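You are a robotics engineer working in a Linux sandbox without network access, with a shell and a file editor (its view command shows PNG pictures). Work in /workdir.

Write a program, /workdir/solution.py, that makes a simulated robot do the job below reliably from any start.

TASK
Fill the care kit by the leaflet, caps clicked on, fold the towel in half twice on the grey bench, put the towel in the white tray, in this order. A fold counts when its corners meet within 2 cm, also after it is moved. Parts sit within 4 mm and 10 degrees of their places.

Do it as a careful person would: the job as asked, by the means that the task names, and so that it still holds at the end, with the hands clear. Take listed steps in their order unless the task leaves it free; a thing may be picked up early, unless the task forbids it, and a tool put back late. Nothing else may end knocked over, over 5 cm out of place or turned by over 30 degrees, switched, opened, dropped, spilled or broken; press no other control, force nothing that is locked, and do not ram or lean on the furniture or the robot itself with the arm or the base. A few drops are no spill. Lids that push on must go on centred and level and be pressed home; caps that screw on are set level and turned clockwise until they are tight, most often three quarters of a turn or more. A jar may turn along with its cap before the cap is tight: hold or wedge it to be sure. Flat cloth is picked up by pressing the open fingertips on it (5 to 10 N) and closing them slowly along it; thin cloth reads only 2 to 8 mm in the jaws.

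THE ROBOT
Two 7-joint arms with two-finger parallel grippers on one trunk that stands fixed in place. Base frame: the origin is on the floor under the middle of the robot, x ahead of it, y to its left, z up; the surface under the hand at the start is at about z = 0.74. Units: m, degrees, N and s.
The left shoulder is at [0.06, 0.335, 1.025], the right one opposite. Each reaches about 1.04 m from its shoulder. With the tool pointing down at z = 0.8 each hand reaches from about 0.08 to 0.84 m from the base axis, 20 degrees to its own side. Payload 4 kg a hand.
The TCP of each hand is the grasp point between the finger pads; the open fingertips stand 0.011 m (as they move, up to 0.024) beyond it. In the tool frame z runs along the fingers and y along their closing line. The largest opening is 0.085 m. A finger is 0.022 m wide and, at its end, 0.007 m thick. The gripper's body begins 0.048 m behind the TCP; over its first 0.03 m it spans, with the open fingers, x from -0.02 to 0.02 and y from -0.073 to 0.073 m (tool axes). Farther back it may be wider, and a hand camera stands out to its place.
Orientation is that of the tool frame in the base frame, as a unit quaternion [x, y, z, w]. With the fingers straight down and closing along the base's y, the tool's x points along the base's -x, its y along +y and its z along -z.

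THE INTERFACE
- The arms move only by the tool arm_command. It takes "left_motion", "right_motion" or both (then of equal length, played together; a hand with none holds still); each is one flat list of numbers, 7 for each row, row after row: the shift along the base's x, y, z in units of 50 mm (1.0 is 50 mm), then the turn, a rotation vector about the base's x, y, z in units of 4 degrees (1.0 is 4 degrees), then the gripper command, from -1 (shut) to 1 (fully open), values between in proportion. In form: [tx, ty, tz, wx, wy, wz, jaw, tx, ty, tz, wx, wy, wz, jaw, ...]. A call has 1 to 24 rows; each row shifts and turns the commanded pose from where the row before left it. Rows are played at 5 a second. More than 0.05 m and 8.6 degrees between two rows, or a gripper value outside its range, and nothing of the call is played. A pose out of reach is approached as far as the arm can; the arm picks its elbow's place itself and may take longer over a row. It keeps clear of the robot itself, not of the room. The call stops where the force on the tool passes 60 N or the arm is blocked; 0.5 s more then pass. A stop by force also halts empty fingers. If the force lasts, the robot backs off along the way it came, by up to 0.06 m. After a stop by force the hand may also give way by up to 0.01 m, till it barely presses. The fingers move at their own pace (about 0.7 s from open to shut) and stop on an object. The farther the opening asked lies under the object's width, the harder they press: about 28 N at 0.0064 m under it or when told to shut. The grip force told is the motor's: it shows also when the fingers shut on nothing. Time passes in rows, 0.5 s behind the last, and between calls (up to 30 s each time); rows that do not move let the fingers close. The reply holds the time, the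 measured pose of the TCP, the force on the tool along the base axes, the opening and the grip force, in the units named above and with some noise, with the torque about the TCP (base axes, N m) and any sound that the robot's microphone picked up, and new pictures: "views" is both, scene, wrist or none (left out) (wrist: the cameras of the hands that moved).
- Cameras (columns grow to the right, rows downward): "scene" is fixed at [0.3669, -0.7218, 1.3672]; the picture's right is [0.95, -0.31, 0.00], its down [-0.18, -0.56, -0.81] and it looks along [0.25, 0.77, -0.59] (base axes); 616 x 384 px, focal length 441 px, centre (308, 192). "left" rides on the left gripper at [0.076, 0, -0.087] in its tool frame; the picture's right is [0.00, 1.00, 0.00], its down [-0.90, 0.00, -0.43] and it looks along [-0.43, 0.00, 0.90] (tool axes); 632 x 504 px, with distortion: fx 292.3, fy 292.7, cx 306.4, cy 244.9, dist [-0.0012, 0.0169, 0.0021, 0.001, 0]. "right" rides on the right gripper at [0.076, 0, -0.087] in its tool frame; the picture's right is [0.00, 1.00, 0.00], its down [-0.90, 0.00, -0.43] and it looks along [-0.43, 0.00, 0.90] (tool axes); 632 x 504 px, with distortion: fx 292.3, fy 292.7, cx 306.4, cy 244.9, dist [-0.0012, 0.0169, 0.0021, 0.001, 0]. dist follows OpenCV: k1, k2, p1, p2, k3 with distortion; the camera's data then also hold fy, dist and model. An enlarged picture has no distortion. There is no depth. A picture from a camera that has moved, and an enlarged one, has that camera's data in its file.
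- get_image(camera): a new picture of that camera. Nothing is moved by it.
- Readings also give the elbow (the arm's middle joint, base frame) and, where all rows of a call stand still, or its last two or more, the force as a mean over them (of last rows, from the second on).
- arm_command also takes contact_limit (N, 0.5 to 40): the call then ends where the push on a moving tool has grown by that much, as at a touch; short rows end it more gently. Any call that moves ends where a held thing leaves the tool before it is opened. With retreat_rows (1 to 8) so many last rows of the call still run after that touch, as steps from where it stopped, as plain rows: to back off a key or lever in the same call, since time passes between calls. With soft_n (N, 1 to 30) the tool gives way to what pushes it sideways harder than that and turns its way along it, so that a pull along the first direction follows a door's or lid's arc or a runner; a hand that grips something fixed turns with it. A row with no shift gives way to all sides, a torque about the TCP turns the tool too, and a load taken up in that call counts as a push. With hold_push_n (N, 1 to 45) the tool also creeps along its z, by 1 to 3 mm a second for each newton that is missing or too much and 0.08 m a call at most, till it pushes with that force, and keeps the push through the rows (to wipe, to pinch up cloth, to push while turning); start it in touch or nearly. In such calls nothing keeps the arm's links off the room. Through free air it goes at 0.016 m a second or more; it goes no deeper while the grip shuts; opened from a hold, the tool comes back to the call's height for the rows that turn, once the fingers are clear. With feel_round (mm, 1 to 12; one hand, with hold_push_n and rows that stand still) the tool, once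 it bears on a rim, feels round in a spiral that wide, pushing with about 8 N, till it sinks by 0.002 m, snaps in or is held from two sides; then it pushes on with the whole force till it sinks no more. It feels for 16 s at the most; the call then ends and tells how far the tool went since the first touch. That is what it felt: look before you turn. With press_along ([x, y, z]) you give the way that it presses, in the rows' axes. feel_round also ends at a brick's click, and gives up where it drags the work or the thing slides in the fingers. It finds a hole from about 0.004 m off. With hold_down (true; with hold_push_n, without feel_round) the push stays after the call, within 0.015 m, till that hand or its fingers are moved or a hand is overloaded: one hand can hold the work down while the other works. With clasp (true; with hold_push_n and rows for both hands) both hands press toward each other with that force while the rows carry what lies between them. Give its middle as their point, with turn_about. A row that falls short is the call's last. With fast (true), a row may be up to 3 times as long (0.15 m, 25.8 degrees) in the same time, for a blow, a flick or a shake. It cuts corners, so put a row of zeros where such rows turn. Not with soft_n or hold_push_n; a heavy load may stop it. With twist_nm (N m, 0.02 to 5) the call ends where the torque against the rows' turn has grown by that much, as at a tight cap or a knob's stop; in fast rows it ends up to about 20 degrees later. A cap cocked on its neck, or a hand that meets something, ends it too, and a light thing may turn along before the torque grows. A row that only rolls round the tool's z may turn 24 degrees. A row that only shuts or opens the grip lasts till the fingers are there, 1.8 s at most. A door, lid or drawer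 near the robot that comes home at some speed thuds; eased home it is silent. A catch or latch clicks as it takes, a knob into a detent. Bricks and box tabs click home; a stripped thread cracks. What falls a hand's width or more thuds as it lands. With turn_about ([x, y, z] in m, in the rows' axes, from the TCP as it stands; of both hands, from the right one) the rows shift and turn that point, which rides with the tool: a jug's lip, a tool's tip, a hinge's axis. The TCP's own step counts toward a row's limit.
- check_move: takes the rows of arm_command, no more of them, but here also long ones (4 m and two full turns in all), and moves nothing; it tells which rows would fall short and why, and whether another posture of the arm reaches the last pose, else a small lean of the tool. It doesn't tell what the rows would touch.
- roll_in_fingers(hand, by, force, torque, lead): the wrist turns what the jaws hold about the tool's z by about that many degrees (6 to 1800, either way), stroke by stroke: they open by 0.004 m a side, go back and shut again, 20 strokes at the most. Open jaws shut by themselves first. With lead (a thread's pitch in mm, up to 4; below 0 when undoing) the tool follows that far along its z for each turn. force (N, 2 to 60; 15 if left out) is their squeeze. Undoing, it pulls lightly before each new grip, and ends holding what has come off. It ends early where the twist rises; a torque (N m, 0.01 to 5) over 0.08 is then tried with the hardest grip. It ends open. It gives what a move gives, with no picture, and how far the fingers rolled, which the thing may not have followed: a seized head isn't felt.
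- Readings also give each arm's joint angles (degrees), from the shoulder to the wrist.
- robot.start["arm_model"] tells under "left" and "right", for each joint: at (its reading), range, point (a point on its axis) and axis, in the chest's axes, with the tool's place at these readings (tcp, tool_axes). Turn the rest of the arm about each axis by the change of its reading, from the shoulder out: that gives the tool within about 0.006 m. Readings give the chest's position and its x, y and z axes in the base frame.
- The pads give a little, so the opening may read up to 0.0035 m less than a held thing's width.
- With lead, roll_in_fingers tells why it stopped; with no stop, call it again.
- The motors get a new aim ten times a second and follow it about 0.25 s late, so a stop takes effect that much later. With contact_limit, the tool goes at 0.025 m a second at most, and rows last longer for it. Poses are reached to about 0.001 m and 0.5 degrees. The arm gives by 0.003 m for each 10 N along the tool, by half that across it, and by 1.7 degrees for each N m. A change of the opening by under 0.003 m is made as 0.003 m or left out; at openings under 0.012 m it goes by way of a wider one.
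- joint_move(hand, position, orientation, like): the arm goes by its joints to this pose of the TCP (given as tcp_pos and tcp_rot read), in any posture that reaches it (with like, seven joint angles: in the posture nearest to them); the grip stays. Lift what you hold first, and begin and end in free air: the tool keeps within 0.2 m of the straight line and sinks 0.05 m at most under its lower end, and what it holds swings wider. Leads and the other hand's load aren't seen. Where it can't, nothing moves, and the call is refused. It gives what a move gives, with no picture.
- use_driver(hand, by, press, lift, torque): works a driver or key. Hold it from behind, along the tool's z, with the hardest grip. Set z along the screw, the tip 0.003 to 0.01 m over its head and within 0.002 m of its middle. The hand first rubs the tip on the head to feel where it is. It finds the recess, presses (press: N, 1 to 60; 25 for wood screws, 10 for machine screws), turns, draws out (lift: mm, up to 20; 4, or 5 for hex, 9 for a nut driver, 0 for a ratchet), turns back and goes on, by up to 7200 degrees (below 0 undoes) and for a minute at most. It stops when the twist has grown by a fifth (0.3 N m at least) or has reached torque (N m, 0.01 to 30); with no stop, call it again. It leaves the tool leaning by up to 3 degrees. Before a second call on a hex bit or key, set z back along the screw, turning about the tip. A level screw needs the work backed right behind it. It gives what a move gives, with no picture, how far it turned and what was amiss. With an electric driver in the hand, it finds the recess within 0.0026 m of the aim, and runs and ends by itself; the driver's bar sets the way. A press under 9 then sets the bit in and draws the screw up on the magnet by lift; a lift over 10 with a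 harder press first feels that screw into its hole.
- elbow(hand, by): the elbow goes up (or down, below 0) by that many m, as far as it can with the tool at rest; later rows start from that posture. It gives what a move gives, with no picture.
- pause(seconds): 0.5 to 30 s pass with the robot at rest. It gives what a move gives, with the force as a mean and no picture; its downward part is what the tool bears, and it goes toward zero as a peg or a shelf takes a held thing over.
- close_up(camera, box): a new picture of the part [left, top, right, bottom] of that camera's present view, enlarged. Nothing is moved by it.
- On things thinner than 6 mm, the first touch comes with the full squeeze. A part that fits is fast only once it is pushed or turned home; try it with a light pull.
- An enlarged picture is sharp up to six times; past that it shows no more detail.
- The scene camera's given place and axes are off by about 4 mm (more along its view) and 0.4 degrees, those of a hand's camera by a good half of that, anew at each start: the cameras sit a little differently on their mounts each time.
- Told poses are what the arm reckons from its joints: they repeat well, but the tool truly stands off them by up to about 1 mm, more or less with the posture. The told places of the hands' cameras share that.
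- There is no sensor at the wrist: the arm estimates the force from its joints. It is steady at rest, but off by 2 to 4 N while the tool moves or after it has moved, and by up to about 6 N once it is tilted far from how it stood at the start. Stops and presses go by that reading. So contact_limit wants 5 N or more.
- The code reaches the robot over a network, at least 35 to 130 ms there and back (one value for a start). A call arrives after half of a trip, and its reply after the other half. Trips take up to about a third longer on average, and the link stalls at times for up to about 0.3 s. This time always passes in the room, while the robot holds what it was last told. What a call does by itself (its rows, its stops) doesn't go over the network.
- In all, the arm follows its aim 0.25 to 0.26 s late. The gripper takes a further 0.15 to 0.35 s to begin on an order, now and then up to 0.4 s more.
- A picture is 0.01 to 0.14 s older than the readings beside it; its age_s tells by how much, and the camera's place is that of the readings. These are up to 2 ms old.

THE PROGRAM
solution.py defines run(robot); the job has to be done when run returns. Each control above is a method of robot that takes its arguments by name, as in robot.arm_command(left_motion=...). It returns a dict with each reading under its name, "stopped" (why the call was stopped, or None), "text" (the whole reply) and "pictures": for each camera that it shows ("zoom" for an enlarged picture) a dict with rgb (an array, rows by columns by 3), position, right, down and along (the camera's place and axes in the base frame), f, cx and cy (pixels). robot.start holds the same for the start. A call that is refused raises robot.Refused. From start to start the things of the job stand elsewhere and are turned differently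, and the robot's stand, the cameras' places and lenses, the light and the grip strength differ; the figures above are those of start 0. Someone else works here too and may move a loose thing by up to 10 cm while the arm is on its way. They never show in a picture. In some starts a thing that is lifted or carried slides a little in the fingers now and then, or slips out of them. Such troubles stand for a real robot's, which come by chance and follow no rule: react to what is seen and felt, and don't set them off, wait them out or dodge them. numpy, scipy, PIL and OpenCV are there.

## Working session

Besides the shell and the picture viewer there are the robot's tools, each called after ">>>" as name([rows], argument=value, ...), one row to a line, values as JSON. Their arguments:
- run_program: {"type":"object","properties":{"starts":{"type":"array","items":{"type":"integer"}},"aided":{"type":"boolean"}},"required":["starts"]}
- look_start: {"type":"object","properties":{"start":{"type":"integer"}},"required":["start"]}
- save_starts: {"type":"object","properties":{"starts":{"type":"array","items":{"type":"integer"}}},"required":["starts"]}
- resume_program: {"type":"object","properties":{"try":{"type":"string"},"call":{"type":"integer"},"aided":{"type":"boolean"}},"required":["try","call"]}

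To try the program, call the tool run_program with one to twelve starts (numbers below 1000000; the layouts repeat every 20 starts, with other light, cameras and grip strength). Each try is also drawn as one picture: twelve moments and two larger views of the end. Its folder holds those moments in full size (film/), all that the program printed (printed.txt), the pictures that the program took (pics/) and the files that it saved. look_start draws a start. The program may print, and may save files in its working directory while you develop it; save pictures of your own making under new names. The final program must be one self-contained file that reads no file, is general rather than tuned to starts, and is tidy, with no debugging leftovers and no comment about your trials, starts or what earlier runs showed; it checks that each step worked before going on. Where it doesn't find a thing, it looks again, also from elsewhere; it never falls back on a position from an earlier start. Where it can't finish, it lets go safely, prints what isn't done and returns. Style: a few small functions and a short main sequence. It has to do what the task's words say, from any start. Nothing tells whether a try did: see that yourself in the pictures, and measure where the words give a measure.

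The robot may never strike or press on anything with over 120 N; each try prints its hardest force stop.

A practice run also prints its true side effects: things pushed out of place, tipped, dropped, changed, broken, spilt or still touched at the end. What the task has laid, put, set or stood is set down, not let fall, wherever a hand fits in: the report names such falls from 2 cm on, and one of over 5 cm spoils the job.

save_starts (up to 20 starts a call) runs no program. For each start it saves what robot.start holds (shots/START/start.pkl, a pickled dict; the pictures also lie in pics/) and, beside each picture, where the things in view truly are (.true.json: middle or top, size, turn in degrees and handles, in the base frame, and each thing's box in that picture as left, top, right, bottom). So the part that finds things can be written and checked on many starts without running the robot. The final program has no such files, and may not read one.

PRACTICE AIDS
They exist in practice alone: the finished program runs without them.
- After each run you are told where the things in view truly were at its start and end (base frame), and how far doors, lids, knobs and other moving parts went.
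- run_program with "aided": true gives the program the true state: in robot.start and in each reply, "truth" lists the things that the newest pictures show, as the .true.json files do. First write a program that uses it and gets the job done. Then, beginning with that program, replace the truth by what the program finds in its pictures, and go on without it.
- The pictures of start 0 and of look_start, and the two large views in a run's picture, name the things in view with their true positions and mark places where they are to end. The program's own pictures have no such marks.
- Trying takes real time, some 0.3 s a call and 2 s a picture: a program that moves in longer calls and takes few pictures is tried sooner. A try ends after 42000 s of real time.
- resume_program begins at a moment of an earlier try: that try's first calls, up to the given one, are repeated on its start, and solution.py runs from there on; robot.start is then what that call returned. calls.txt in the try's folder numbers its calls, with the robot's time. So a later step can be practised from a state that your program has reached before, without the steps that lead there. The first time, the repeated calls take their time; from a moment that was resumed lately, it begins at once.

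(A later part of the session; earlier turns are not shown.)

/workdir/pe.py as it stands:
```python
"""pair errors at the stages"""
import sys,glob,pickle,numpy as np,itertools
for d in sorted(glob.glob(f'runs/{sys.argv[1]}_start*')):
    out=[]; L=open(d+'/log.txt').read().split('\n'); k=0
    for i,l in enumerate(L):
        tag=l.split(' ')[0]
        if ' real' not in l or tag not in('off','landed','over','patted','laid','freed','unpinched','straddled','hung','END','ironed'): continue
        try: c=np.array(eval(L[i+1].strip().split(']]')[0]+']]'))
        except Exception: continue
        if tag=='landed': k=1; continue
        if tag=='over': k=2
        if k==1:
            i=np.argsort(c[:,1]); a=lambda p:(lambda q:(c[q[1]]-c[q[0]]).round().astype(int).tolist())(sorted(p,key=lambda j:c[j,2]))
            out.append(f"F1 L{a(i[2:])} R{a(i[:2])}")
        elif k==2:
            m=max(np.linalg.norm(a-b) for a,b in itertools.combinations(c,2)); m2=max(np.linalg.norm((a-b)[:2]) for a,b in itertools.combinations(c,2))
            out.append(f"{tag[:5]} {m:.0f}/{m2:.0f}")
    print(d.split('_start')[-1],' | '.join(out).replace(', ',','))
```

>>> run_program(starts=[140,141,142,143,144,145,146,147,149,150,151,152], aided=true)

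```text
start 140: the program ran to its end; ended at 551 s after 254 calls; force stops 0; side effects: none; picture: runs/050_start140/film.png
truly, at the start (base frame, m): white tray middle [0.571, -0.221, 0.751], turned 165.0 degrees; lens mist bottle middle [0.512, -0.21, 0.781], turned 165.0 degrees; black dust blower middle [0.622, -0.237, 0.79], turned 165.0 degrees; anti-fog dropper middle [0.643, -0.18, 0.774], turned 165.0 degrees; seal grease pot middle [0.585, -0.165, 0.761], turned 165.0 degrees; purple lens brush middle [0.527, -0.15, 0.773], turned 165.0 degrees; yellow swab tube middle [0.563, -0.223, 0.775], turned 165.0 degrees; blue mist cap middle [0.664, -0.128, 0.756], turned 165.0 degrees; green dropper cap middle [0.534, -0.094, 0.754], turned 165.0 degrees; orange grease lid middle [0.618, -0.116, 0.749], turned 165.0 degrees; purple brush cap middle [0.573, -0.104, 0.757], turned 165.0 degrees; towel middle [0.605, 0.154, 0.766], its own corners [[0.695, 0.095, 0.742], [0.683, 0.203, 0.741], [0.529, 0.182, 0.741], [0.552, 0.093, 0.741]], 29% lying open; grey bench top [0.748, -0.236, 0.74], turned 90.0 degrees; white tray top [0.585, -0.168, 0.744], turned 165.0 degrees
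truly, at the end (base frame, m): white tray middle [0.571, -0.221, 0.751], turned 165.0 degrees; lens mist bottle middle [0.602, -0.358, 0.783], turned -180.0 degrees; black dust blower middle [0.54, -0.34, 0.792], turned 166.0 degrees; anti-fog dropper middle [0.479, -0.324, 0.776], turned 166.0 degrees; seal grease pot middle [0.616, -0.306, 0.763], turned 164.0 degrees; purple lens brush middle [0.555, -0.287, 0.775], turned 165.0 degrees; yellow swab tube middle [0.491, -0.273, 0.777], turned 165.0 degrees; blue mist cap middle [0.602, -0.358, 0.812], turned 165.0 degrees; green dropper cap middle [0.479, -0.324, 0.8], turned 167.0 degrees; orange grease lid middle [0.616, -0.306, 0.78], turned 164.0 degrees; purple brush cap middle [0.555, -0.287, 0.795], turned 165.0 degrees; towel middle [0.589, -0.166, 0.759], its own corners [[0.536, -0.09, 0.745], [0.54, -0.084, 0.752], [0.527, -0.08, 0.747], [0.539, -0.087, 0.745]], 22% lying open; grey bench top [0.748, -0.236, 0.74], turned 90.0 degrees; white tray top [0.585, -0.168, 0.744], turned 165.0 degrees; care kit leaflet middle [0.873, -0.117, 0.873], turned -89.0 degrees

start 141: the program ran to its end; ended at 558 s after 254 calls; force stops 0; side effects: none; picture: runs/050_start141/film.png
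truly, at the start (base frame, m): white tray middle [0.536, -0.372, 0.751], turned 1.0 degrees; lens mist bottle middle [0.596, -0.367, 0.781], turned 1.0 degrees; black dust blower middle [0.482, -0.37, 0.79], turned 1.0 degrees; anti-fog dropper middle [0.477, -0.431, 0.774], turned 1.0 degrees; seal grease pot middle [0.537, -0.43, 0.761], turned 1.0 degrees; purple lens brush middle [0.597, -0.429, 0.773], turned 1.0 degrees; yellow swab tube middle [0.543, -0.368, 0.775], turned 1.0 degrees; blue mist cap middle [0.471, -0.487, 0.756], turned 0.0 degrees; green dropper cap middle [0.605, -0.485, 0.754], turned 0.0 degrees; orange grease lid middle [0.518, -0.486, 0.749], turned 0.0 degrees; purple brush cap middle [0.565, -0.486, 0.757], turned 0.0 degrees; towel middle [0.494, 0.056, 0.768], its own corners [[0.596, 0.022, 0.742], [0.56, 0.118, 0.741], [0.413, 0.06, 0.742], [0.461, -0.016, 0.741]], 29% lying open; grey bench top [0.648, -0.286, 0.74], turned 90.0 degrees; white tray top [0.536, -0.427, 0.744], turned 1.0 degrees
truly, at the end (base frame, m): white tray middle [0.536, -0.372, 0.751], turned 0.0 degrees; lens mist bottle middle [0.471, -0.249, 0.783], turned 1.0 degrees; black dust blower middle [0.536, -0.248, 0.792], turned 0.0 degrees; anti-fog dropper middle [0.598, -0.247, 0.776], turned 1.0 degrees; seal grease pot middle [0.471, -0.301, 0.763], turned 0.0 degrees; purple lens brush middle [0.535, -0.303, 0.775], turned 18.0 degrees; yellow swab tube middle [0.6, -0.301, 0.777], turned 0.0 degrees; blue mist cap middle [0.471, -0.249, 0.812], turned 1.0 degrees; green dropper cap middle [0.598, -0.247, 0.8], turned 1.0 degrees; orange grease lid middle [0.471, -0.301, 0.78], turned 1.0 degrees; purple brush cap middle [0.535, -0.303, 0.795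], turned 1.0 degrees; towel middle [0.524, -0.443, 0.757], its own corners [[0.474, -0.511, 0.746], [0.445, -0.47, 0.752], [0.458, -0.506, 0.745], [0.486, -0.507, 0.746]], 23% lying open; grey bench top [0.648, -0.286, 0.74], turned 90.0 degrees; white tray top [0.537, -0.427, 0.744], turned 0.0 degrees; care kit leaflet middle [0.771, -0.203, 0.873], turned -91.0 degrees; teal t-shirt middle [0.657, -0.806, 0.772], its own corners (two of the hem, then the upper outer ends) [[0.643, -0.721, 0.742], [0.661, -0.798, 0.741], [0.559, -0.854, 0.741], [0.731, -0.749, 0.741]], the middle of its top edge [0.629, -0.896, 0.742], 21% lying open

start 142: the program ran to its end; ended at 607 s after 289 calls; force stops 0; side effects: none; picture: runs/050_start142/film.png
truly, at the start (base frame, m): white tray middle [0.555, -0.325, 0.751], turned 172.0 degrees; lens mist bottle middle [0.495, -0.321, 0.781], turned 172.0 degrees; black dust blower middle [0.608, -0.335, 0.79], turned 172.0 degrees; anti-fog dropper middle [0.622, -0.276, 0.774], turned 172.0 degrees; seal grease pot middle [0.563, -0.268, 0.761], turned 172.0 degrees; purple lens brush middle [0.503, -0.26, 0.773], turned 172.0 degrees; yellow swab tube middle [0.547, -0.328, 0.775], turned 172.0 degrees; blue mist cap middle [0.635, -0.221, 0.756], turned 172.0 degrees; green dropper cap middle [0.503, -0.203, 0.754], turned 172.0 degrees; orange grease lid middle [0.589, -0.215, 0.749], turned 172.0 degrees; purple brush cap middle [0.542, -0.209, 0.757], turned 172.0 degrees; towel middle [0.534, 0.06, 0.769], its own corners [[0.62, -0.006, 0.744], [0.615, 0.103, 0.741], [0.46, 0.092, 0.742], [0.479, 0.002, 0.741]], 28% lying open; grey bench top [0.698, -0.336, 0.74], turned 90.0 degrees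; white tray top [0.562, -0.271, 0.744], turned 172.0 degrees; care kit leaflet middle [0.823, -0.236, 0.873], turned -90.0 degrees
truly, at the end (base frame, m): white tray middle [0.555, -0.326, 0.751], turned 172.0 degrees; lens mist bottle middle [0.601, -0.457, 0.783], turned 172.0 degrees; black dust blower middle [0.539, -0.449, 0.792], turned 173.0 degrees; anti-fog dropper middle [0.474, -0.441, 0.776], turned 171.0 degrees; seal grease pot middle [0.61, -0.403, 0.763], turned 178.0 degrees; purple lens brush middle [0.546, -0.393, 0.775], turned 172.0 degrees; yellow swab tube middle [0.481, -0.387, 0.777], turned 168.0 degrees; blue mist cap middle [0.601, -0.457, 0.812], turned 172.0 degrees; green dropper cap middle [0.474, -0.441, 0.8], turned -179.0 degrees; orange grease lid middle [0.61, -0.403, 0.78], turned 172.0 degrees; purple brush cap middle [0.546, -0.393, 0.795], turned 170.0 degrees; towel middle [0.571, -0.259, 0.755], its own corners [[0.485, -0.217, 0.753], [0.488, -0.212, 0.755], [0.49, -0.216, 0.755], [0.487, -0.209, 0.745]], 24% lying open; grey bench top [0.698, -0.336, 0.74], turned 90.0 degrees; white tray top [0.562, -0.271, 0.744], turned 172.0 degrees; care kit leaflet middle [0.823, -0.236, 0.873], turned -90.0 degrees

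start 143: the program ran to its end; ended at 652 s after 307 calls; force stops 0; side effects: none; picture: runs/050_start143/film.png
truly, at the start (base frame, m): white tray middle [0.532, -0.418, 0.751], turned -14.0 degrees; lens mist bottle middle [0.591, -0.428, 0.781], turned -14.0 degrees; black dust blower middle [0.48, -0.403, 0.79], turned -14.0 degrees; anti-fog dropper middle [0.46, -0.46, 0.774], turned -14.0 degrees; seal grease pot middle [0.518, -0.474, 0.761], turned -14.0 degrees; purple lens brush middle [0.577, -0.489, 0.773], turned -14.0 degrees; yellow swab tube middle [0.54, -0.416, 0.775], turned -14.0 degrees; blue mist cap middle [0.441, -0.513, 0.756], turned -14.0 degrees; green dropper cap middle [0.571, -0.545, 0.754], turned -14.0 degrees; orange grease lid middle [0.487, -0.524, 0.749], turned -14.0 degrees; purple brush cap middle [0.532, -0.535, 0.757], turned -14.0 degrees; towel middle [0.608, 0.062, 0.767], its own corners [[0.701, 0.018, 0.741], [0.673, 0.116, 0.741], [0.528, 0.081, 0.741], [0.565, -0.004, 0.741]], 29% lying open; white tray top [0.519, -0.471, 0.744], turned -14.0 degrees
truly, at the end (base frame, m): white tray middle [0.532, -0.418, 0.751], turned -14.0 degrees; lens mist bottle middle [0.499, -0.281, 0.783], turned -14.0 degrees; black dust blower middle [0.562, -0.297, 0.792], turned -14.0 degrees; seal grease pot middle [0.487, -0.335, 0.763], turned -9.0 degrees; purple lens brush middle [0.55, -0.351, 0.775], turned 1.0 degrees; blue mist cap middle [0.499, -0.281, 0.812], turned -13.0 degrees; orange grease lid middle [0.487, -0.335, 0.78], turned -14.0 degrees; purple brush cap middle [0.55, -0.351, 0.795], turned -14.0 degrees; towel middle [0.522, -0.457, 0.764], its own corners [[0.441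, -0.512, 0.754], [0.465, -0.514, 0.745], [0.416, -0.531, 0.75], [0.577, -0.43, 0.745]], 22% lying open; grey bench top [0.748, -0.336, 0.74], turned 90.0 degrees; white tray top [0.519, -0.471, 0.744], turned -14.0 degrees

start 144: the program ran to its end; ended at 534 s after 246 calls; force stops 0; side effects: none; picture: runs/050_start144/film.png
truly, at the start (base frame, m): white tray middle [0.471, -0.333, 0.751], turned -21.0 degrees; lens mist bottle middle [0.529, -0.351, 0.781], turned -21.0 degrees; black dust blower middle [0.421, -0.312, 0.79], turned -21.0 degrees; anti-fog dropper middle [0.394, -0.365, 0.774], turned -21.0 degrees; seal grease pot middle [0.45, -0.387, 0.761], turned -21.0 degrees; purple lens brush middle [0.506, -0.409, 0.773], turned -21.0 degrees; yellow swab tube middle [0.479, -0.332, 0.775], turned -21.0 degrees; blue mist cap middle [0.369, -0.415, 0.756], turned -21.0 degrees; green dropper cap middle [0.494, -0.464, 0.754], turned -21.0 degrees; orange grease lid middle [0.412, -0.432, 0.749], turned -21.0 degrees; purple brush cap middle [0.456, -0.449, 0.757], turned -21.0 degrees; towel middle [0.496, 0.055, 0.766], its own corners [[0.594, 0.018, 0.742], [0.575, 0.106, 0.741], [0.416, 0.062, 0.742], [0.464, -0.017, 0.741]], 29% lying open; grey bench top [0.698, -0.286, 0.74], turned 90.0 degrees; white tray top [0.451, -0.384, 0.744], turned -21.0 degrees; care kit leaflet middle [0.824, -0.148, 0.873], turned -85.0 degrees
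truly, at the end (base frame, m): white tray middle [0.471, -0.333, 0.751], turned -21.0 degrees; lens mist bottle middle [0.456, -0.195, 0.783], turned -21.0 degrees; black dust blower middle [0.516, -0.217, 0.792], turned -20.0 degrees; anti-fog dropper middle [0.575, -0.24, 0.776], turned -20.0 degrees; seal grease pot middle [0.437, -0.244, 0.763], turned -22.0 degrees; purple lens brush middle [0.497, -0.269, 0.775], turned -20.0 degrees; yellow swab tube middle [0.556, -0.29, 0.777], turned -21.0 degrees; blue mist cap middle [0.456, -0.195, 0.812], turned -21.0 degrees; green dropper cap middle [0.575, -0.24, 0.8], turned -20.0 degrees; orange grease lid middle [0.437, -0.244, 0.78], turned -21.0 degrees; purple brush cap middle [0.497, -0.269, 0.795], turned -21.0 degrees; towel middle [0.449, -0.392, 0.76], its own corners [[0.362, -0.426, 0.745], [0.348, -0.416, 0.745], [0.354, -0.43, 0.745], [0.362, -0.421, 0.746]], 22% lying open; grey bench top [0.698, -0.286, 0.74], turned 90.0 degrees; white tray top [0.451, -0.384, 0.744], turned -21.0 degrees

start 145: the program ran to its end; ended at 623 s after 295 calls; force stops 0; side effects: none; picture: runs/050_start145/film.png
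truly, at the start (base frame, m): white tray middle [0.418, -0.404, 0.751], turned 83.0 degrees; lens mist bottle middle [0.421, -0.344, 0.781], turned 83.0 degrees; black dust blower middle [0.41, -0.458, 0.79], turned 83.0 degrees; anti-fog dropper middle [0.469, -0.471, 0.774], turned 83.0 degrees; seal grease pot middle [0.476, -0.411, 0.761], turned 83.0 degrees; purple lens brush middle [0.483, -0.352, 0.773], turned 83.0 degrees; yellow swab tube middle [0.415, -0.397, 0.775], turned 83.0 degrees; blue mist cap middle [0.524, -0.483, 0.756], turned 83.0 degrees; green dropper cap middle [0.54, -0.35, 0.754], turned 83.0 degrees; orange grease lid middle [0.529, -0.437, 0.749], turned 83.0 degrees; purple brush cap middle [0.535, -0.39, 0.757], turned 83.0 degrees; towel middle [0.478, 0.033, 0.767], its own corners [[0.577, -0.004, 0.742], [0.542, 0.095, 0.741], [0.397, 0.036, 0.742], [0.442, -0.038, 0.741]], 28% lying open; grey bench top [0.598, -0.336, 0.74], turned 90.0 degrees; white tray top [0.473, -0.411, 0.744], turned 83.0 degrees; care kit leaflet middle [0.724, -0.221, 0.873], turned -96.0 degrees
truly, at the end (base frame, m): white tray middle [0.418, -0.404, 0.751], turned 83.0 degrees; lens mist bottle middle [0.287, -0.453, 0.783], turned 83.0 degrees; black dust blower middle [0.295, -0.39, 0.792], turned 83.0 degrees; anti-fog dropper middle [0.302, -0.325, 0.776], turned 82.0 degrees; seal grease pot middle [0.34, -0.46, 0.763], turned 86.0 degrees; purple lens brush middle [0.351, -0.396, 0.775], turned 85.0 degrees; yellow swab tube middle [0.356, -0.332, 0.777], turned 83.0 degrees; blue mist cap middle [0.287, -0.453, 0.812], turned 81.0 degrees; green dropper cap middle [0.302, -0.325, 0.8], turned 92.0 degrees; orange grease lid middle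 [0.34, -0.46, 0.78], turned 88.0 degrees; purple brush cap middle [0.351, -0.396, 0.795], turned 83.0 degrees; towel middle [0.48, -0.399, 0.759], its own corners [[0.547, -0.347, 0.745], [0.56, -0.341, 0.745], [0.56, -0.336, 0.745], [0.529, -0.351, 0.745]], 21% lying open; grey bench top [0.598, -0.336, 0.74], turned 90.0 degrees; white tray top [0.473, -0.411, 0.744], turned 83.0 degrees; care kit leaflet middle [0.724, -0.221, 0.873], turned -96.0 degrees

start 146: the program ran to its end; ended at 623 s after 289 calls; force stops 0; side effects: none; picture: runs/050_start146/film.png
truly, at the start (base frame, m): white tray middle [0.565, -0.218, 0.751], turned -14.0 degrees; lens mist bottle middle [0.624, -0.229, 0.781], turned -14.0 degrees; black dust blower middle [0.513, -0.203, 0.79], turned -14.0 degrees; anti-fog dropper middle [0.493, -0.259, 0.774], turned -14.0 degrees; seal grease pot middle [0.551, -0.274, 0.761], turned -14.0 degrees; purple lens brush middle [0.609, -0.289, 0.773], turned -14.0 degrees; yellow swab tube middle [0.573, -0.216, 0.775], turned -14.0 degrees; blue mist cap middle [0.473, -0.312, 0.756], turned -14.0 degrees; green dropper cap middle [0.603, -0.345, 0.754], turned -14.0 degrees; orange grease lid middle [0.518, -0.324, 0.749], turned -14.0 degrees; purple brush cap middle [0.564, -0.335, 0.757], turned -14.0 degrees; towel middle [0.511, 0.222, 0.769], its own corners [[0.609, 0.171, 0.744], [0.583, 0.27, 0.741], [0.433, 0.236, 0.742], [0.469, 0.169, 0.741]], 29% lying open; grey bench top [0.748, -0.186, 0.74], turned 90.0 degrees; white tray top [0.551, -0.271, 0.744], turned -14.0 degrees; care kit leaflet middle [0.868, -0.064, 0.873], turned -91.0 degrees
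truly, at the end (base frame, m): white tray middle [0.568, -0.218, 0.751], turned -14.0 degrees; lens mist bottle middle [0.535, -0.082, 0.783], turned -14.0 degrees; black dust blower middle [0.598, -0.097, 0.792], turned -13.0 degrees; anti-fog dropper middle [0.66, -0.113, 0.776], turned -16.0 degrees; seal grease pot middle [0.522, -0.134, 0.763], turned -14.0 degrees; purple lens brush middle [0.585, -0.151, 0.775], turned -13.0 degrees; yellow swab tube middle [0.646, -0.166, 0.777], turned -14.0 degrees; blue mist cap middle [0.458, -0.311, 0.756], turned -4.0 degrees; green dropper cap middle [0.633, -0.116, 0.772], turned -51.0 degrees; orange grease lid middle [0.522, -0.134, 0.78], turned -13.0 degrees; purple brush cap middle [0.585, -0.151, 0.795], turned -14.0 degrees; towel middle [0.553, -0.274, 0.757], its own corners [[0.469, -0.332, 0.745], [0.497, -0.333, 0.761], [0.487, -0.338, 0.749], [0.475, -0.338, 0.745]], 23% lying open; grey bench top [0.748, -0.186, 0.74], turned 90.0 degrees; white tray top [0.555, -0.272, 0.744], turned -14.0 degrees; care kit leaflet middle [0.868, -0.064, 0.873], turned -91.0 degrees

start 147: the program ran to its end; ended at 549 s after 258 calls; force stops 0; side effects: none; picture: runs/050_start147/film.png
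truly, at the start (base frame, m): white tray middle [0.628, -0.425, 0.751], turned 75.0 degrees; lens mist bottle middle [0.639, -0.366, 0.781], turned 75.0 degrees; black dust blower middle [0.612, -0.477, 0.79], turned 75.0 degrees; anti-fog dropper middle [0.669, -0.498, 0.774], turned 75.0 degrees; seal grease pot middle [0.684, -0.44, 0.761], turned 75.0 degrees; purple lens brush middle [0.699, -0.382, 0.773], turned 75.0 degrees; yellow swab tube middle [0.626, -0.417, 0.775], turned 75.0 degrees; blue mist cap middle [0.722, -0.518, 0.756], turned 75.0 degrees; green dropper cap middle [0.755, -0.388, 0.754], turned 75.0 degrees; orange grease lid middle [0.734, -0.472, 0.749], turned 75.0 degrees; purple brush cap middle [0.745, -0.427, 0.757], turned 75.0 degrees; towel middle [0.546, 0.017, 0.77], its own corners [[0.637, -0.042, 0.745], [0.622, 0.064, 0.741], [0.468, 0.039, 0.742], [0.494, -0.046, 0.741]], 28% lying open; grey bench top [0.798, -0.386, 0.74], turned 90.0 degrees; white tray top [0.681, -0.439, 0.744], turned 75.0 degrees
truly, at the end (base frame, m): white tray middle [0.628, -0.425, 0.751], turned 75.0 degrees; lens mist bottle middle [0.493, -0.455, 0.783], turned 75.0 degrees; black dust blower middle [0.509, -0.393, 0.792], turned 79.0 degrees; anti-fog dropper middle [0.525, -0.331, 0.776], turned 75.0 degrees; seal grease pot middle [0.545, -0.47, 0.763], turned 76.0 degrees; purple lens brush middle [0.563, -0.407, 0.775], turned 93.0 degrees; yellow swab tube middle [0.576, -0.345, 0.777], turned 76.0 degrees; blue mist cap middle [0.493, -0.455, 0.812], turned 76.0 degrees; green dropper cap middle [0.525, -0.331, 0.8], turned 76.0 degrees; orange grease lid middle [0.545, -0.47, 0.78], turned 69.0 degrees; purple brush cap middle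 [0.563, -0.407, 0.795], turned 77.0 degrees; towel middle [0.693, -0.447, 0.758], its own corners [[0.708, -0.535, 0.745], [0.71, -0.546, 0.752], [0.723, -0.541, 0.745], [0.719, -0.53, 0.745]], 21% lying open; grey bench top [0.798, -0.386, 0.74], turned 90.0 degrees; white tray top [0.682, -0.439, 0.744], turned 75.0 degrees; care kit leaflet middle [0.918, -0.25, 0.873], turned -90.0 degrees

start 149: the program ran to its end; ended at 628 s after 291 calls; force stops 0; side effects: none; picture: runs/050_start149/film.png
truly, at the start (base frame, m): white tray middle [0.533, -0.183, 0.751], turned -176.0 degrees; lens mist bottle middle [0.473, -0.191, 0.781], turned -176.0 degrees; black dust blower middle [0.587, -0.181, 0.79], turned -176.0 degrees; anti-fog dropper middle [0.589, -0.121, 0.774], turned -176.0 degrees; seal grease pot middle [0.529, -0.125, 0.761], turned -176.0 degrees; purple lens brush middle [0.47, -0.129, 0.773], turned -176.0 degrees; yellow swab tube middle [0.526, -0.187, 0.775], turned -176.0 degrees; blue mist cap middle [0.592, -0.065, 0.756], turned -176.0 degrees; green dropper cap middle [0.458, -0.073, 0.754], turned -176.0 degrees; orange grease lid middle [0.545, -0.068, 0.749], turned -176.0 degrees; purple brush cap middle [0.498, -0.071, 0.757], turned -176.0 degrees; towel middle [0.571, 0.153, 0.77], its own corners [[0.656, 0.087, 0.745], [0.645, 0.192, 0.741], [0.492, 0.176, 0.742], [0.519, 0.091, 0.741]], 28% lying open; grey bench top [0.748, -0.236, 0.74], turned 90.0 degrees; white tray top [0.53, -0.128, 0.744], turned -176.0 degrees; care kit leaflet middle [0.868, -0.1, 0.873], turned -90.0 degrees
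truly, at the end (base frame, m): white tray middle [0.533, -0.183, 0.751], turned -176.0 degrees; lens mist bottle middle [0.605, -0.303, 0.783], turned -177.0 degrees; black dust blower middle [0.542, -0.305, 0.792], turned -176.0 degrees; anti-fog dropper middle [0.477, -0.31, 0.776], turned -176.0 degrees; seal grease pot middle [0.602, -0.248, 0.763], turned -176.0 degrees; purple lens brush middle [0.537, -0.25, 0.775], turned -160.0 degrees; yellow swab tube middle [0.474, -0.256, 0.777], turned -176.0 degrees; blue mist cap middle [0.605, -0.303, 0.812], turned -176.0 degrees; green dropper cap middle [0.477, -0.31, 0.8], turned -176.0 degrees; orange grease lid middle [0.602, -0.248, 0.78], turned -177.0 degrees; purple brush cap middle [0.537, -0.25, 0.795], turned -179.0 degrees; towel middle [0.54, -0.113, 0.76], its own corners [[0.443, -0.069, 0.747], [0.453, -0.084, 0.749], [0.454, -0.095, 0.747], [0.473, -0.068, 0.745]], 22% lying open; grey bench top [0.748, -0.236, 0.74], turned 90.0 degrees; white tray top [0.53, -0.128, 0.744], turned -176.0 degrees; care kit leaflet middle [0.868, -0.1, 0.873], turned -90.0 degrees

start 150: the program ran to its end; ended at 510 s after 237 calls; force stops 0; side effects: none; picture: runs/050_start150/film.png
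truly, at the start (base frame, m): white tray middle [0.36, -0.478, 0.751], turned 17.0 degrees; lens mist bottle middle [0.416, -0.456, 0.781], turned 17.0 degrees; black dust blower middle [0.308, -0.492, 0.79], turned 17.0 degrees; anti-fog dropper middle [0.32, -0.551, 0.774], turned 17.0 degrees; seal grease pot middle [0.377, -0.533, 0.761], turned 17.0 degrees; purple lens brush middle [0.435, -0.516, 0.773], turned 17.0 degrees; yellow swab tube middle [0.366, -0.472, 0.775], turned 17.0 degrees; blue mist cap middle [0.33, -0.606, 0.756], turned 17.0 degrees; green dropper cap middle [0.459, -0.567, 0.754], turned 17.0 degrees; orange grease lid middle [0.375, -0.592, 0.749], turned 17.0 degrees; purple brush cap middle [0.42, -0.579, 0.757], turned 17.0 degrees; towel middle [0.396, -0.045, 0.769], its own corners [[0.502, -0.065, 0.744], [0.443, 0.029, 0.741], [0.315, -0.055, 0.741], [0.375, -0.122, 0.741]], 28% lying open; grey bench top [0.598, -0.386, 0.74], turned 90.0 degrees; white tray top [0.376, -0.53, 0.744], turned 17.0 degrees; care kit leaflet middle [0.721, -0.253, 0.873], turned -98.0 degrees
truly, at the end (base frame, m): white tray middle [0.36, -0.478, 0.751], turned 17.0 degrees; lens mist bottle middle [0.262, -0.379, 0.783], turned 18.0 degrees; black dust blower middle [0.325, -0.36, 0.792], turned 19.0 degrees; anti-fog dropper middle [0.384, -0.34, 0.776], turned 17.0 degrees; seal grease pot middle [0.277, -0.429, 0.763], turned 12.0 degrees; purple lens brush middle [0.34, -0.414, 0.775], turned 29.0 degrees; yellow swab tube middle [0.398, -0.397, 0.779], turned 14.0 degrees; blue mist cap middle [0.262, -0.379, 0.812], turned 18.0 degrees; green dropper cap middle [0.384, -0.34, 0.8], turned 16.0 degrees; orange grease lid middle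 [0.277, -0.429, 0.78], turned 10.0 degrees; purple brush cap middle [0.34, -0.414, 0.795], turned 22.0 degrees; towel middle [0.357, -0.525, 0.759], its own corners [[0.36, -0.618, 0.746], [0.345, -0.609, 0.756], [0.364, -0.62, 0.745], [0.342, -0.632, 0.746]], 21% lying open; white tray top [0.376, -0.531, 0.744], turned 17.0 degrees

start 151: the program ran to its end; ended at 517 s after 246 calls; force stops 0; side effects: none; picture: runs/050_start151/film.png
truly, at the start (base frame, m): white tray middle [0.417, -0.382, 0.751], turned 165.0 degrees; lens mist bottle middle [0.358, -0.371, 0.781], turned 165.0 degrees; black dust blower middle [0.469, -0.398, 0.79], turned 165.0 degrees; anti-fog dropper middle [0.49, -0.342, 0.774], turned 165.0 degrees; seal grease pot middle [0.432, -0.326, 0.761], turned 165.0 degrees; purple lens brush middle [0.374, -0.311, 0.773], turned 165.0 degrees; yellow swab tube middle [0.409, -0.384, 0.775], turned 165.0 degrees; blue mist cap middle [0.51, -0.289, 0.756], turned 165.0 degrees; green dropper cap middle [0.381, -0.255, 0.754], turned 165.0 degrees; orange grease lid middle [0.465, -0.277, 0.749], turned 165.0 degrees; purple brush cap middle [0.419, -0.265, 0.757], turned 165.0 degrees; towel middle [0.366, 0.024, 0.766], its own corners [[0.445, -0.044, 0.741], [0.458, 0.054, 0.741], [0.29, 0.058, 0.741], [0.308, -0.03, 0.741]], 28% lying open; grey bench top [0.598, -0.386, 0.74], turned 90.0 degrees; white tray top [0.431, -0.329, 0.744], turned 165.0 degrees; care kit leaflet middle [0.726, -0.322, 0.873], turned -86.0 degrees
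truly, at the end (base frame, m): white tray middle [0.417, -0.382, 0.751], turned 165.0 degrees; lens mist bottle middle [0.448, -0.519, 0.783], turned 165.0 degrees; black dust blower middle [0.387, -0.502, 0.792], turned 165.0 degrees; anti-fog dropper middle [0.324, -0.486, 0.776], turned 165.0 degrees; seal grease pot middle [0.462, -0.467, 0.763], turned 166.0 degrees; purple lens brush middle [0.401, -0.448, 0.775], turned 165.0 degrees; yellow swab tube middle [0.337, -0.434, 0.777], turned 165.0 degrees; blue mist cap middle [0.448, -0.519, 0.812], turned 165.0 degrees; green dropper cap middle [0.324, -0.486, 0.8], turned 165.0 degrees; orange grease lid middle [0.462, -0.467, 0.78], turned 165.0 degrees; purple brush cap middle [0.401, -0.448, 0.795], turned 165.0 degrees; towel middle [0.434, -0.319, 0.76], its own corners [[0.393, -0.256, 0.745], [0.465, -0.3, 0.779], [0.37, -0.213, 0.756], [0.388, -0.252, 0.745]], 20% lying open; grey bench top [0.598, -0.386, 0.74], turned 90.0 degrees; white tray top [0.432, -0.329, 0.744], turned 165.0 degrees; care kit leaflet middle [0.726, -0.322, 0.873], turned -86.0 degrees

start 152: the program ran to its end; ended at 618 s after 289 calls; force stops 0; side effects: none; picture: runs/050_start152/film.png
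truly, at the start (base frame, m): white tray middle [0.419, -0.351, 0.751], turned -99.0 degrees; lens mist bottle middle [0.414, -0.411, 0.781], turned -99.0 degrees; black dust blower middle [0.43, -0.298, 0.79], turned -99.0 degrees; anti-fog dropper middle [0.371, -0.282, 0.774], turned -99.0 degrees; seal grease pot middle [0.362, -0.342, 0.761], turned -99.0 degrees; purple lens brush middle [0.352, -0.401, 0.773], turned -99.0 degrees; yellow swab tube middle [0.422, -0.358, 0.775], turned -99.0 degrees; blue mist cap middle [0.317, -0.268, 0.756], turned -99.0 degrees; green dropper cap middle [0.296, -0.4, 0.754], turned -99.0 degrees; orange grease lid middle [0.31, -0.314, 0.749], turned -99.0 degrees; purple brush cap middle [0.302, -0.361, 0.757], turned -99.0 degrees; towel middle [0.463, 0.112, 0.769], its own corners [[0.533, 0.032, 0.743], [0.544, 0.137, 0.741], [0.391, 0.149, 0.742], [0.4, 0.061, 0.741]], 28% lying open; grey bench top [0.598, -0.336, 0.74], turned 90.0 degrees; white tray top [0.365, -0.342, 0.744], turned -99.0 degrees; teal t-shirt middle [0.608, -0.856, 0.772], its own corners (two of the hem, then the upper outer ends) [[0.593, -0.77, 0.742], [0.612, -0.847, 0.741], [0.509, -0.904, 0.741], [0.682, -0.799, 0.741]], the middle of its top edge [0.58, -0.946, 0.742], 21% lying open; care kit leaflet middle [0.721, -0.206, 0.873], turned -85.0 degrees
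truly, at the end (base frame, m): white tray middle [0.42, -0.351, 0.751], turned -99.0 degrees; lens mist bottle middle [0.553, -0.308, 0.783], turned -99.0 degrees; black dust blower middle [0.542, -0.37, 0.792], turned -99.0 degrees; anti-fog dropper middle [0.531, -0.433, 0.776], turned -100.0 degrees; seal grease pot middle [0.499, -0.298, 0.763], turned -102.0 degrees; purple lens brush middle [0.486, -0.362, 0.775], turned -78.0 degrees; yellow swab tube middle [0.48, -0.424, 0.777], turned -99.0 degrees; blue mist cap middle [0.553, -0.308, 0.812], turned -97.0 degrees; green dropper cap middle [0.531, -0.433, 0.8], turned -99.0 degrees; orange grease lid middle [0.499, -0.298, 0.78], turned -99.0 degrees; purple brush cap middle [0.486, -0.362, 0.795], turned -96.0 degrees; towel middle [0.366, -0.342, 0.757], its own corners [[0.275, -0.399, 0.745], [0.312, -0.415, 0.75], [0.316, -0.407, 0.75], [0.294, -0.398, 0.745]], 23% lying open; white tray top [0.365, -0.342, 0.744], turned -99.0 degrees; care kit leaflet middle [0.721, -0.206, 0.873], turned -85.0 degrees
```

```bash
cd /workdir; python3 pe.py 050; grep -H -E "Beginning|KIT FAILED|Not done|!!|SPOILT|short" runs/050_start*/log.txt | cut -c10-200
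```

```text
140 F1 L[-1,-4,6] R[-3,2,0] | over 27/15 | off 16/15 | patte 15/15 | strad 19/9 | hung 21/7 | laid 29/9 | freed 20/13 | patte 15/15 | patte 14/14 | END 14/14
141 F1 L[-2,-3,13] R[1,1,2] | over 59/57 | off 62/58 | patte 54/51 | strad 31/31 | hung 31/31 | laid 31/30 | freed 40/40 | patte 47/47 | patte 56/55 | END 56/55
142 F1 L[-3,-8,1] R[-8,-3,7] | over 53/39 | off 35/34 | patte 34/34 | strad 28/18 | hung 31/18 | laid 31/19 | freed 22/12 | patte 13/9 | patte 13/8 | END 13/8
143 F1 L[3,-9,1] R[-7,-1,2] | over 59/59 | off 55/54 | patte 56/55 | strad 44/38 | hung 228/40 | laid 182/181 | freed 184/184 | patte 191/191 | patte 190/190 | END 190/190
144 F1 L[1,-5,2] R[-6,2,1] | over 9/8 | off 8/8 | patte 9/8 | strad 29/22 | hung 30/18 | laid 30/24 | freed 9/9 | patte 16/16 | patte 17/17 | END 17/17
145 F1 L[3,-1,2] R[-6,1,0] | over 29/10 | off 12/7 | patte 10/7 | strad 26/9 | hung 36/13 | laid 36/18 | freed 31/24 | patte 32/32 | patte 34/34 | END 34/34
146 F1 L[-1,-7,9] R[-4,4,2] | over 67/46 | off 41/40 | patte 41/40 | strad 31/25 | hung 31/25 | laid 32/26 | freed 36/30 | patte 32/28 | patte 32/28 | END 32/28
147 F1 L[-2,0,5] R[2,-2,1] | over 49/41 | off 40/34 | patte 27/25 | strad 12/11 | hung 13/11 | laid 12/11 | freed 24/23 | patte 22/21 | patte 20/18 | END 20/18
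149 F1 L[4,-24,1] R[-2,-21,7] | over 54/37 | off 33/33 | patte 33/33 | strad 20/14 | hung 23/17 | laid 25/16 | freed 25/22 | patte 28/27 | patte 33/33 | END 33/33
150 F1 L[0,1,3] R[-2,2,3] | over 58/39 | off 34/34 | patte 33/33 | strad 21/20 | hung 24/23 | laid 22/21 | freed 29/25 | patte 26/25 | patte 25/25 | END 25/25
151 F1 L[-7,-1,2] R[-2,0,2] | over 125/123 | off 120/119 | patte 126/125 | strad 145/145 | hung 134/129 | laid 137/134 | freed 141/137 | patte 132/128 | patte 131/129 | END 131/129
152 F1 L[2,4,1] R[-4,-2,1] | over 57/42 | off 38/38 | patte 39/39 | strad 31/30 | hung 31/30 | laid 32/30 | freed 36/34 | patte 41/41 | patte 42/42 | END 42/42
start140/log.txt:!! stopped in row 3 (right hand): it sank and bears again, or is held from two sides; the commanded pose is now the measured one {'right': [0.554, -0.288, 0.805, 217.45, -0.0
start142/log.txt:   short {'right': [0.0, -0.0, 8.0, 0.0, 0.0, -0.0]}
start142/log.txt:!! the arm fell short {'right': [0.472, -0.44, 0.804, 184.586, 0.11, 0.119, 0.032]}
start142/log.txt:Beginning anew: the corners are not clean
start143/log.txt:!! stopped in row 9 (right hand): the held thing left the tool; the commanded pose is now the measured one {'right': [0.486, -0.334, 0.81, 110.841, 0.0, 0.0, 0.025]}
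start143/log.txt:Beginning anew: the corners are not clean
start145/log.txt:!! stopped in row 3 (right hand): it sank and bears again, or is held from two sides; the commanded pose is now the measured one {'right': [0.305, -0.323, 0.806, 49.951, -1.7
start145/log.txt:Beginning anew: the corners are not clean
start146/log.txt:!! stopped in row 7 (right hand): the held thing left the tool; the commanded pose is now the measured one {'right': [0.518, -0.135, 0.811, 209.212, 0.0, 0.0, 0.026]}
start146/log.txt:!! stopped in row 3 (right hand): it sank and bears again, or is held from two sides; the commanded pose is now the measured one {'right': [0.658, -0.11, 0.838, 178.854, -0.3
start146/log.txt:KIT FAILED the green cap is not in its place
start147/log.txt:!! stopped in row 11 (right hand): the held thing left the tool; the commanded pose is now the measured one {'right': [0.545, -0.472, 0.812, 120.351, 0.0, 0.0, 0.026]}
start149/log.txt:!! stopped in row 3 (right hand): it sank and bears again, or is held from two sides; the commanded pose is now the measured one {'right': [0.541, -0.247, 0.806, 235.026, -0.
start149/log.txt:Beginning anew: the corners are not clean
start151/log.txt:!! stopped in row 3 (right hand): it sank and bears again, or is held from two sides; the commanded pose is now the measured one {'right': [0.4, -0.449, 0.806, 216.471, -0.14
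start152/log.txt:!! stopped in row 3 (right hand): it sank and bears again, or is held from two sides; the commanded pose is now the measured one {'right': [0.487, -0.362, 0.805, 135.333, -0.
start152/log.txt:Beginning anew: the corners are not clean
```

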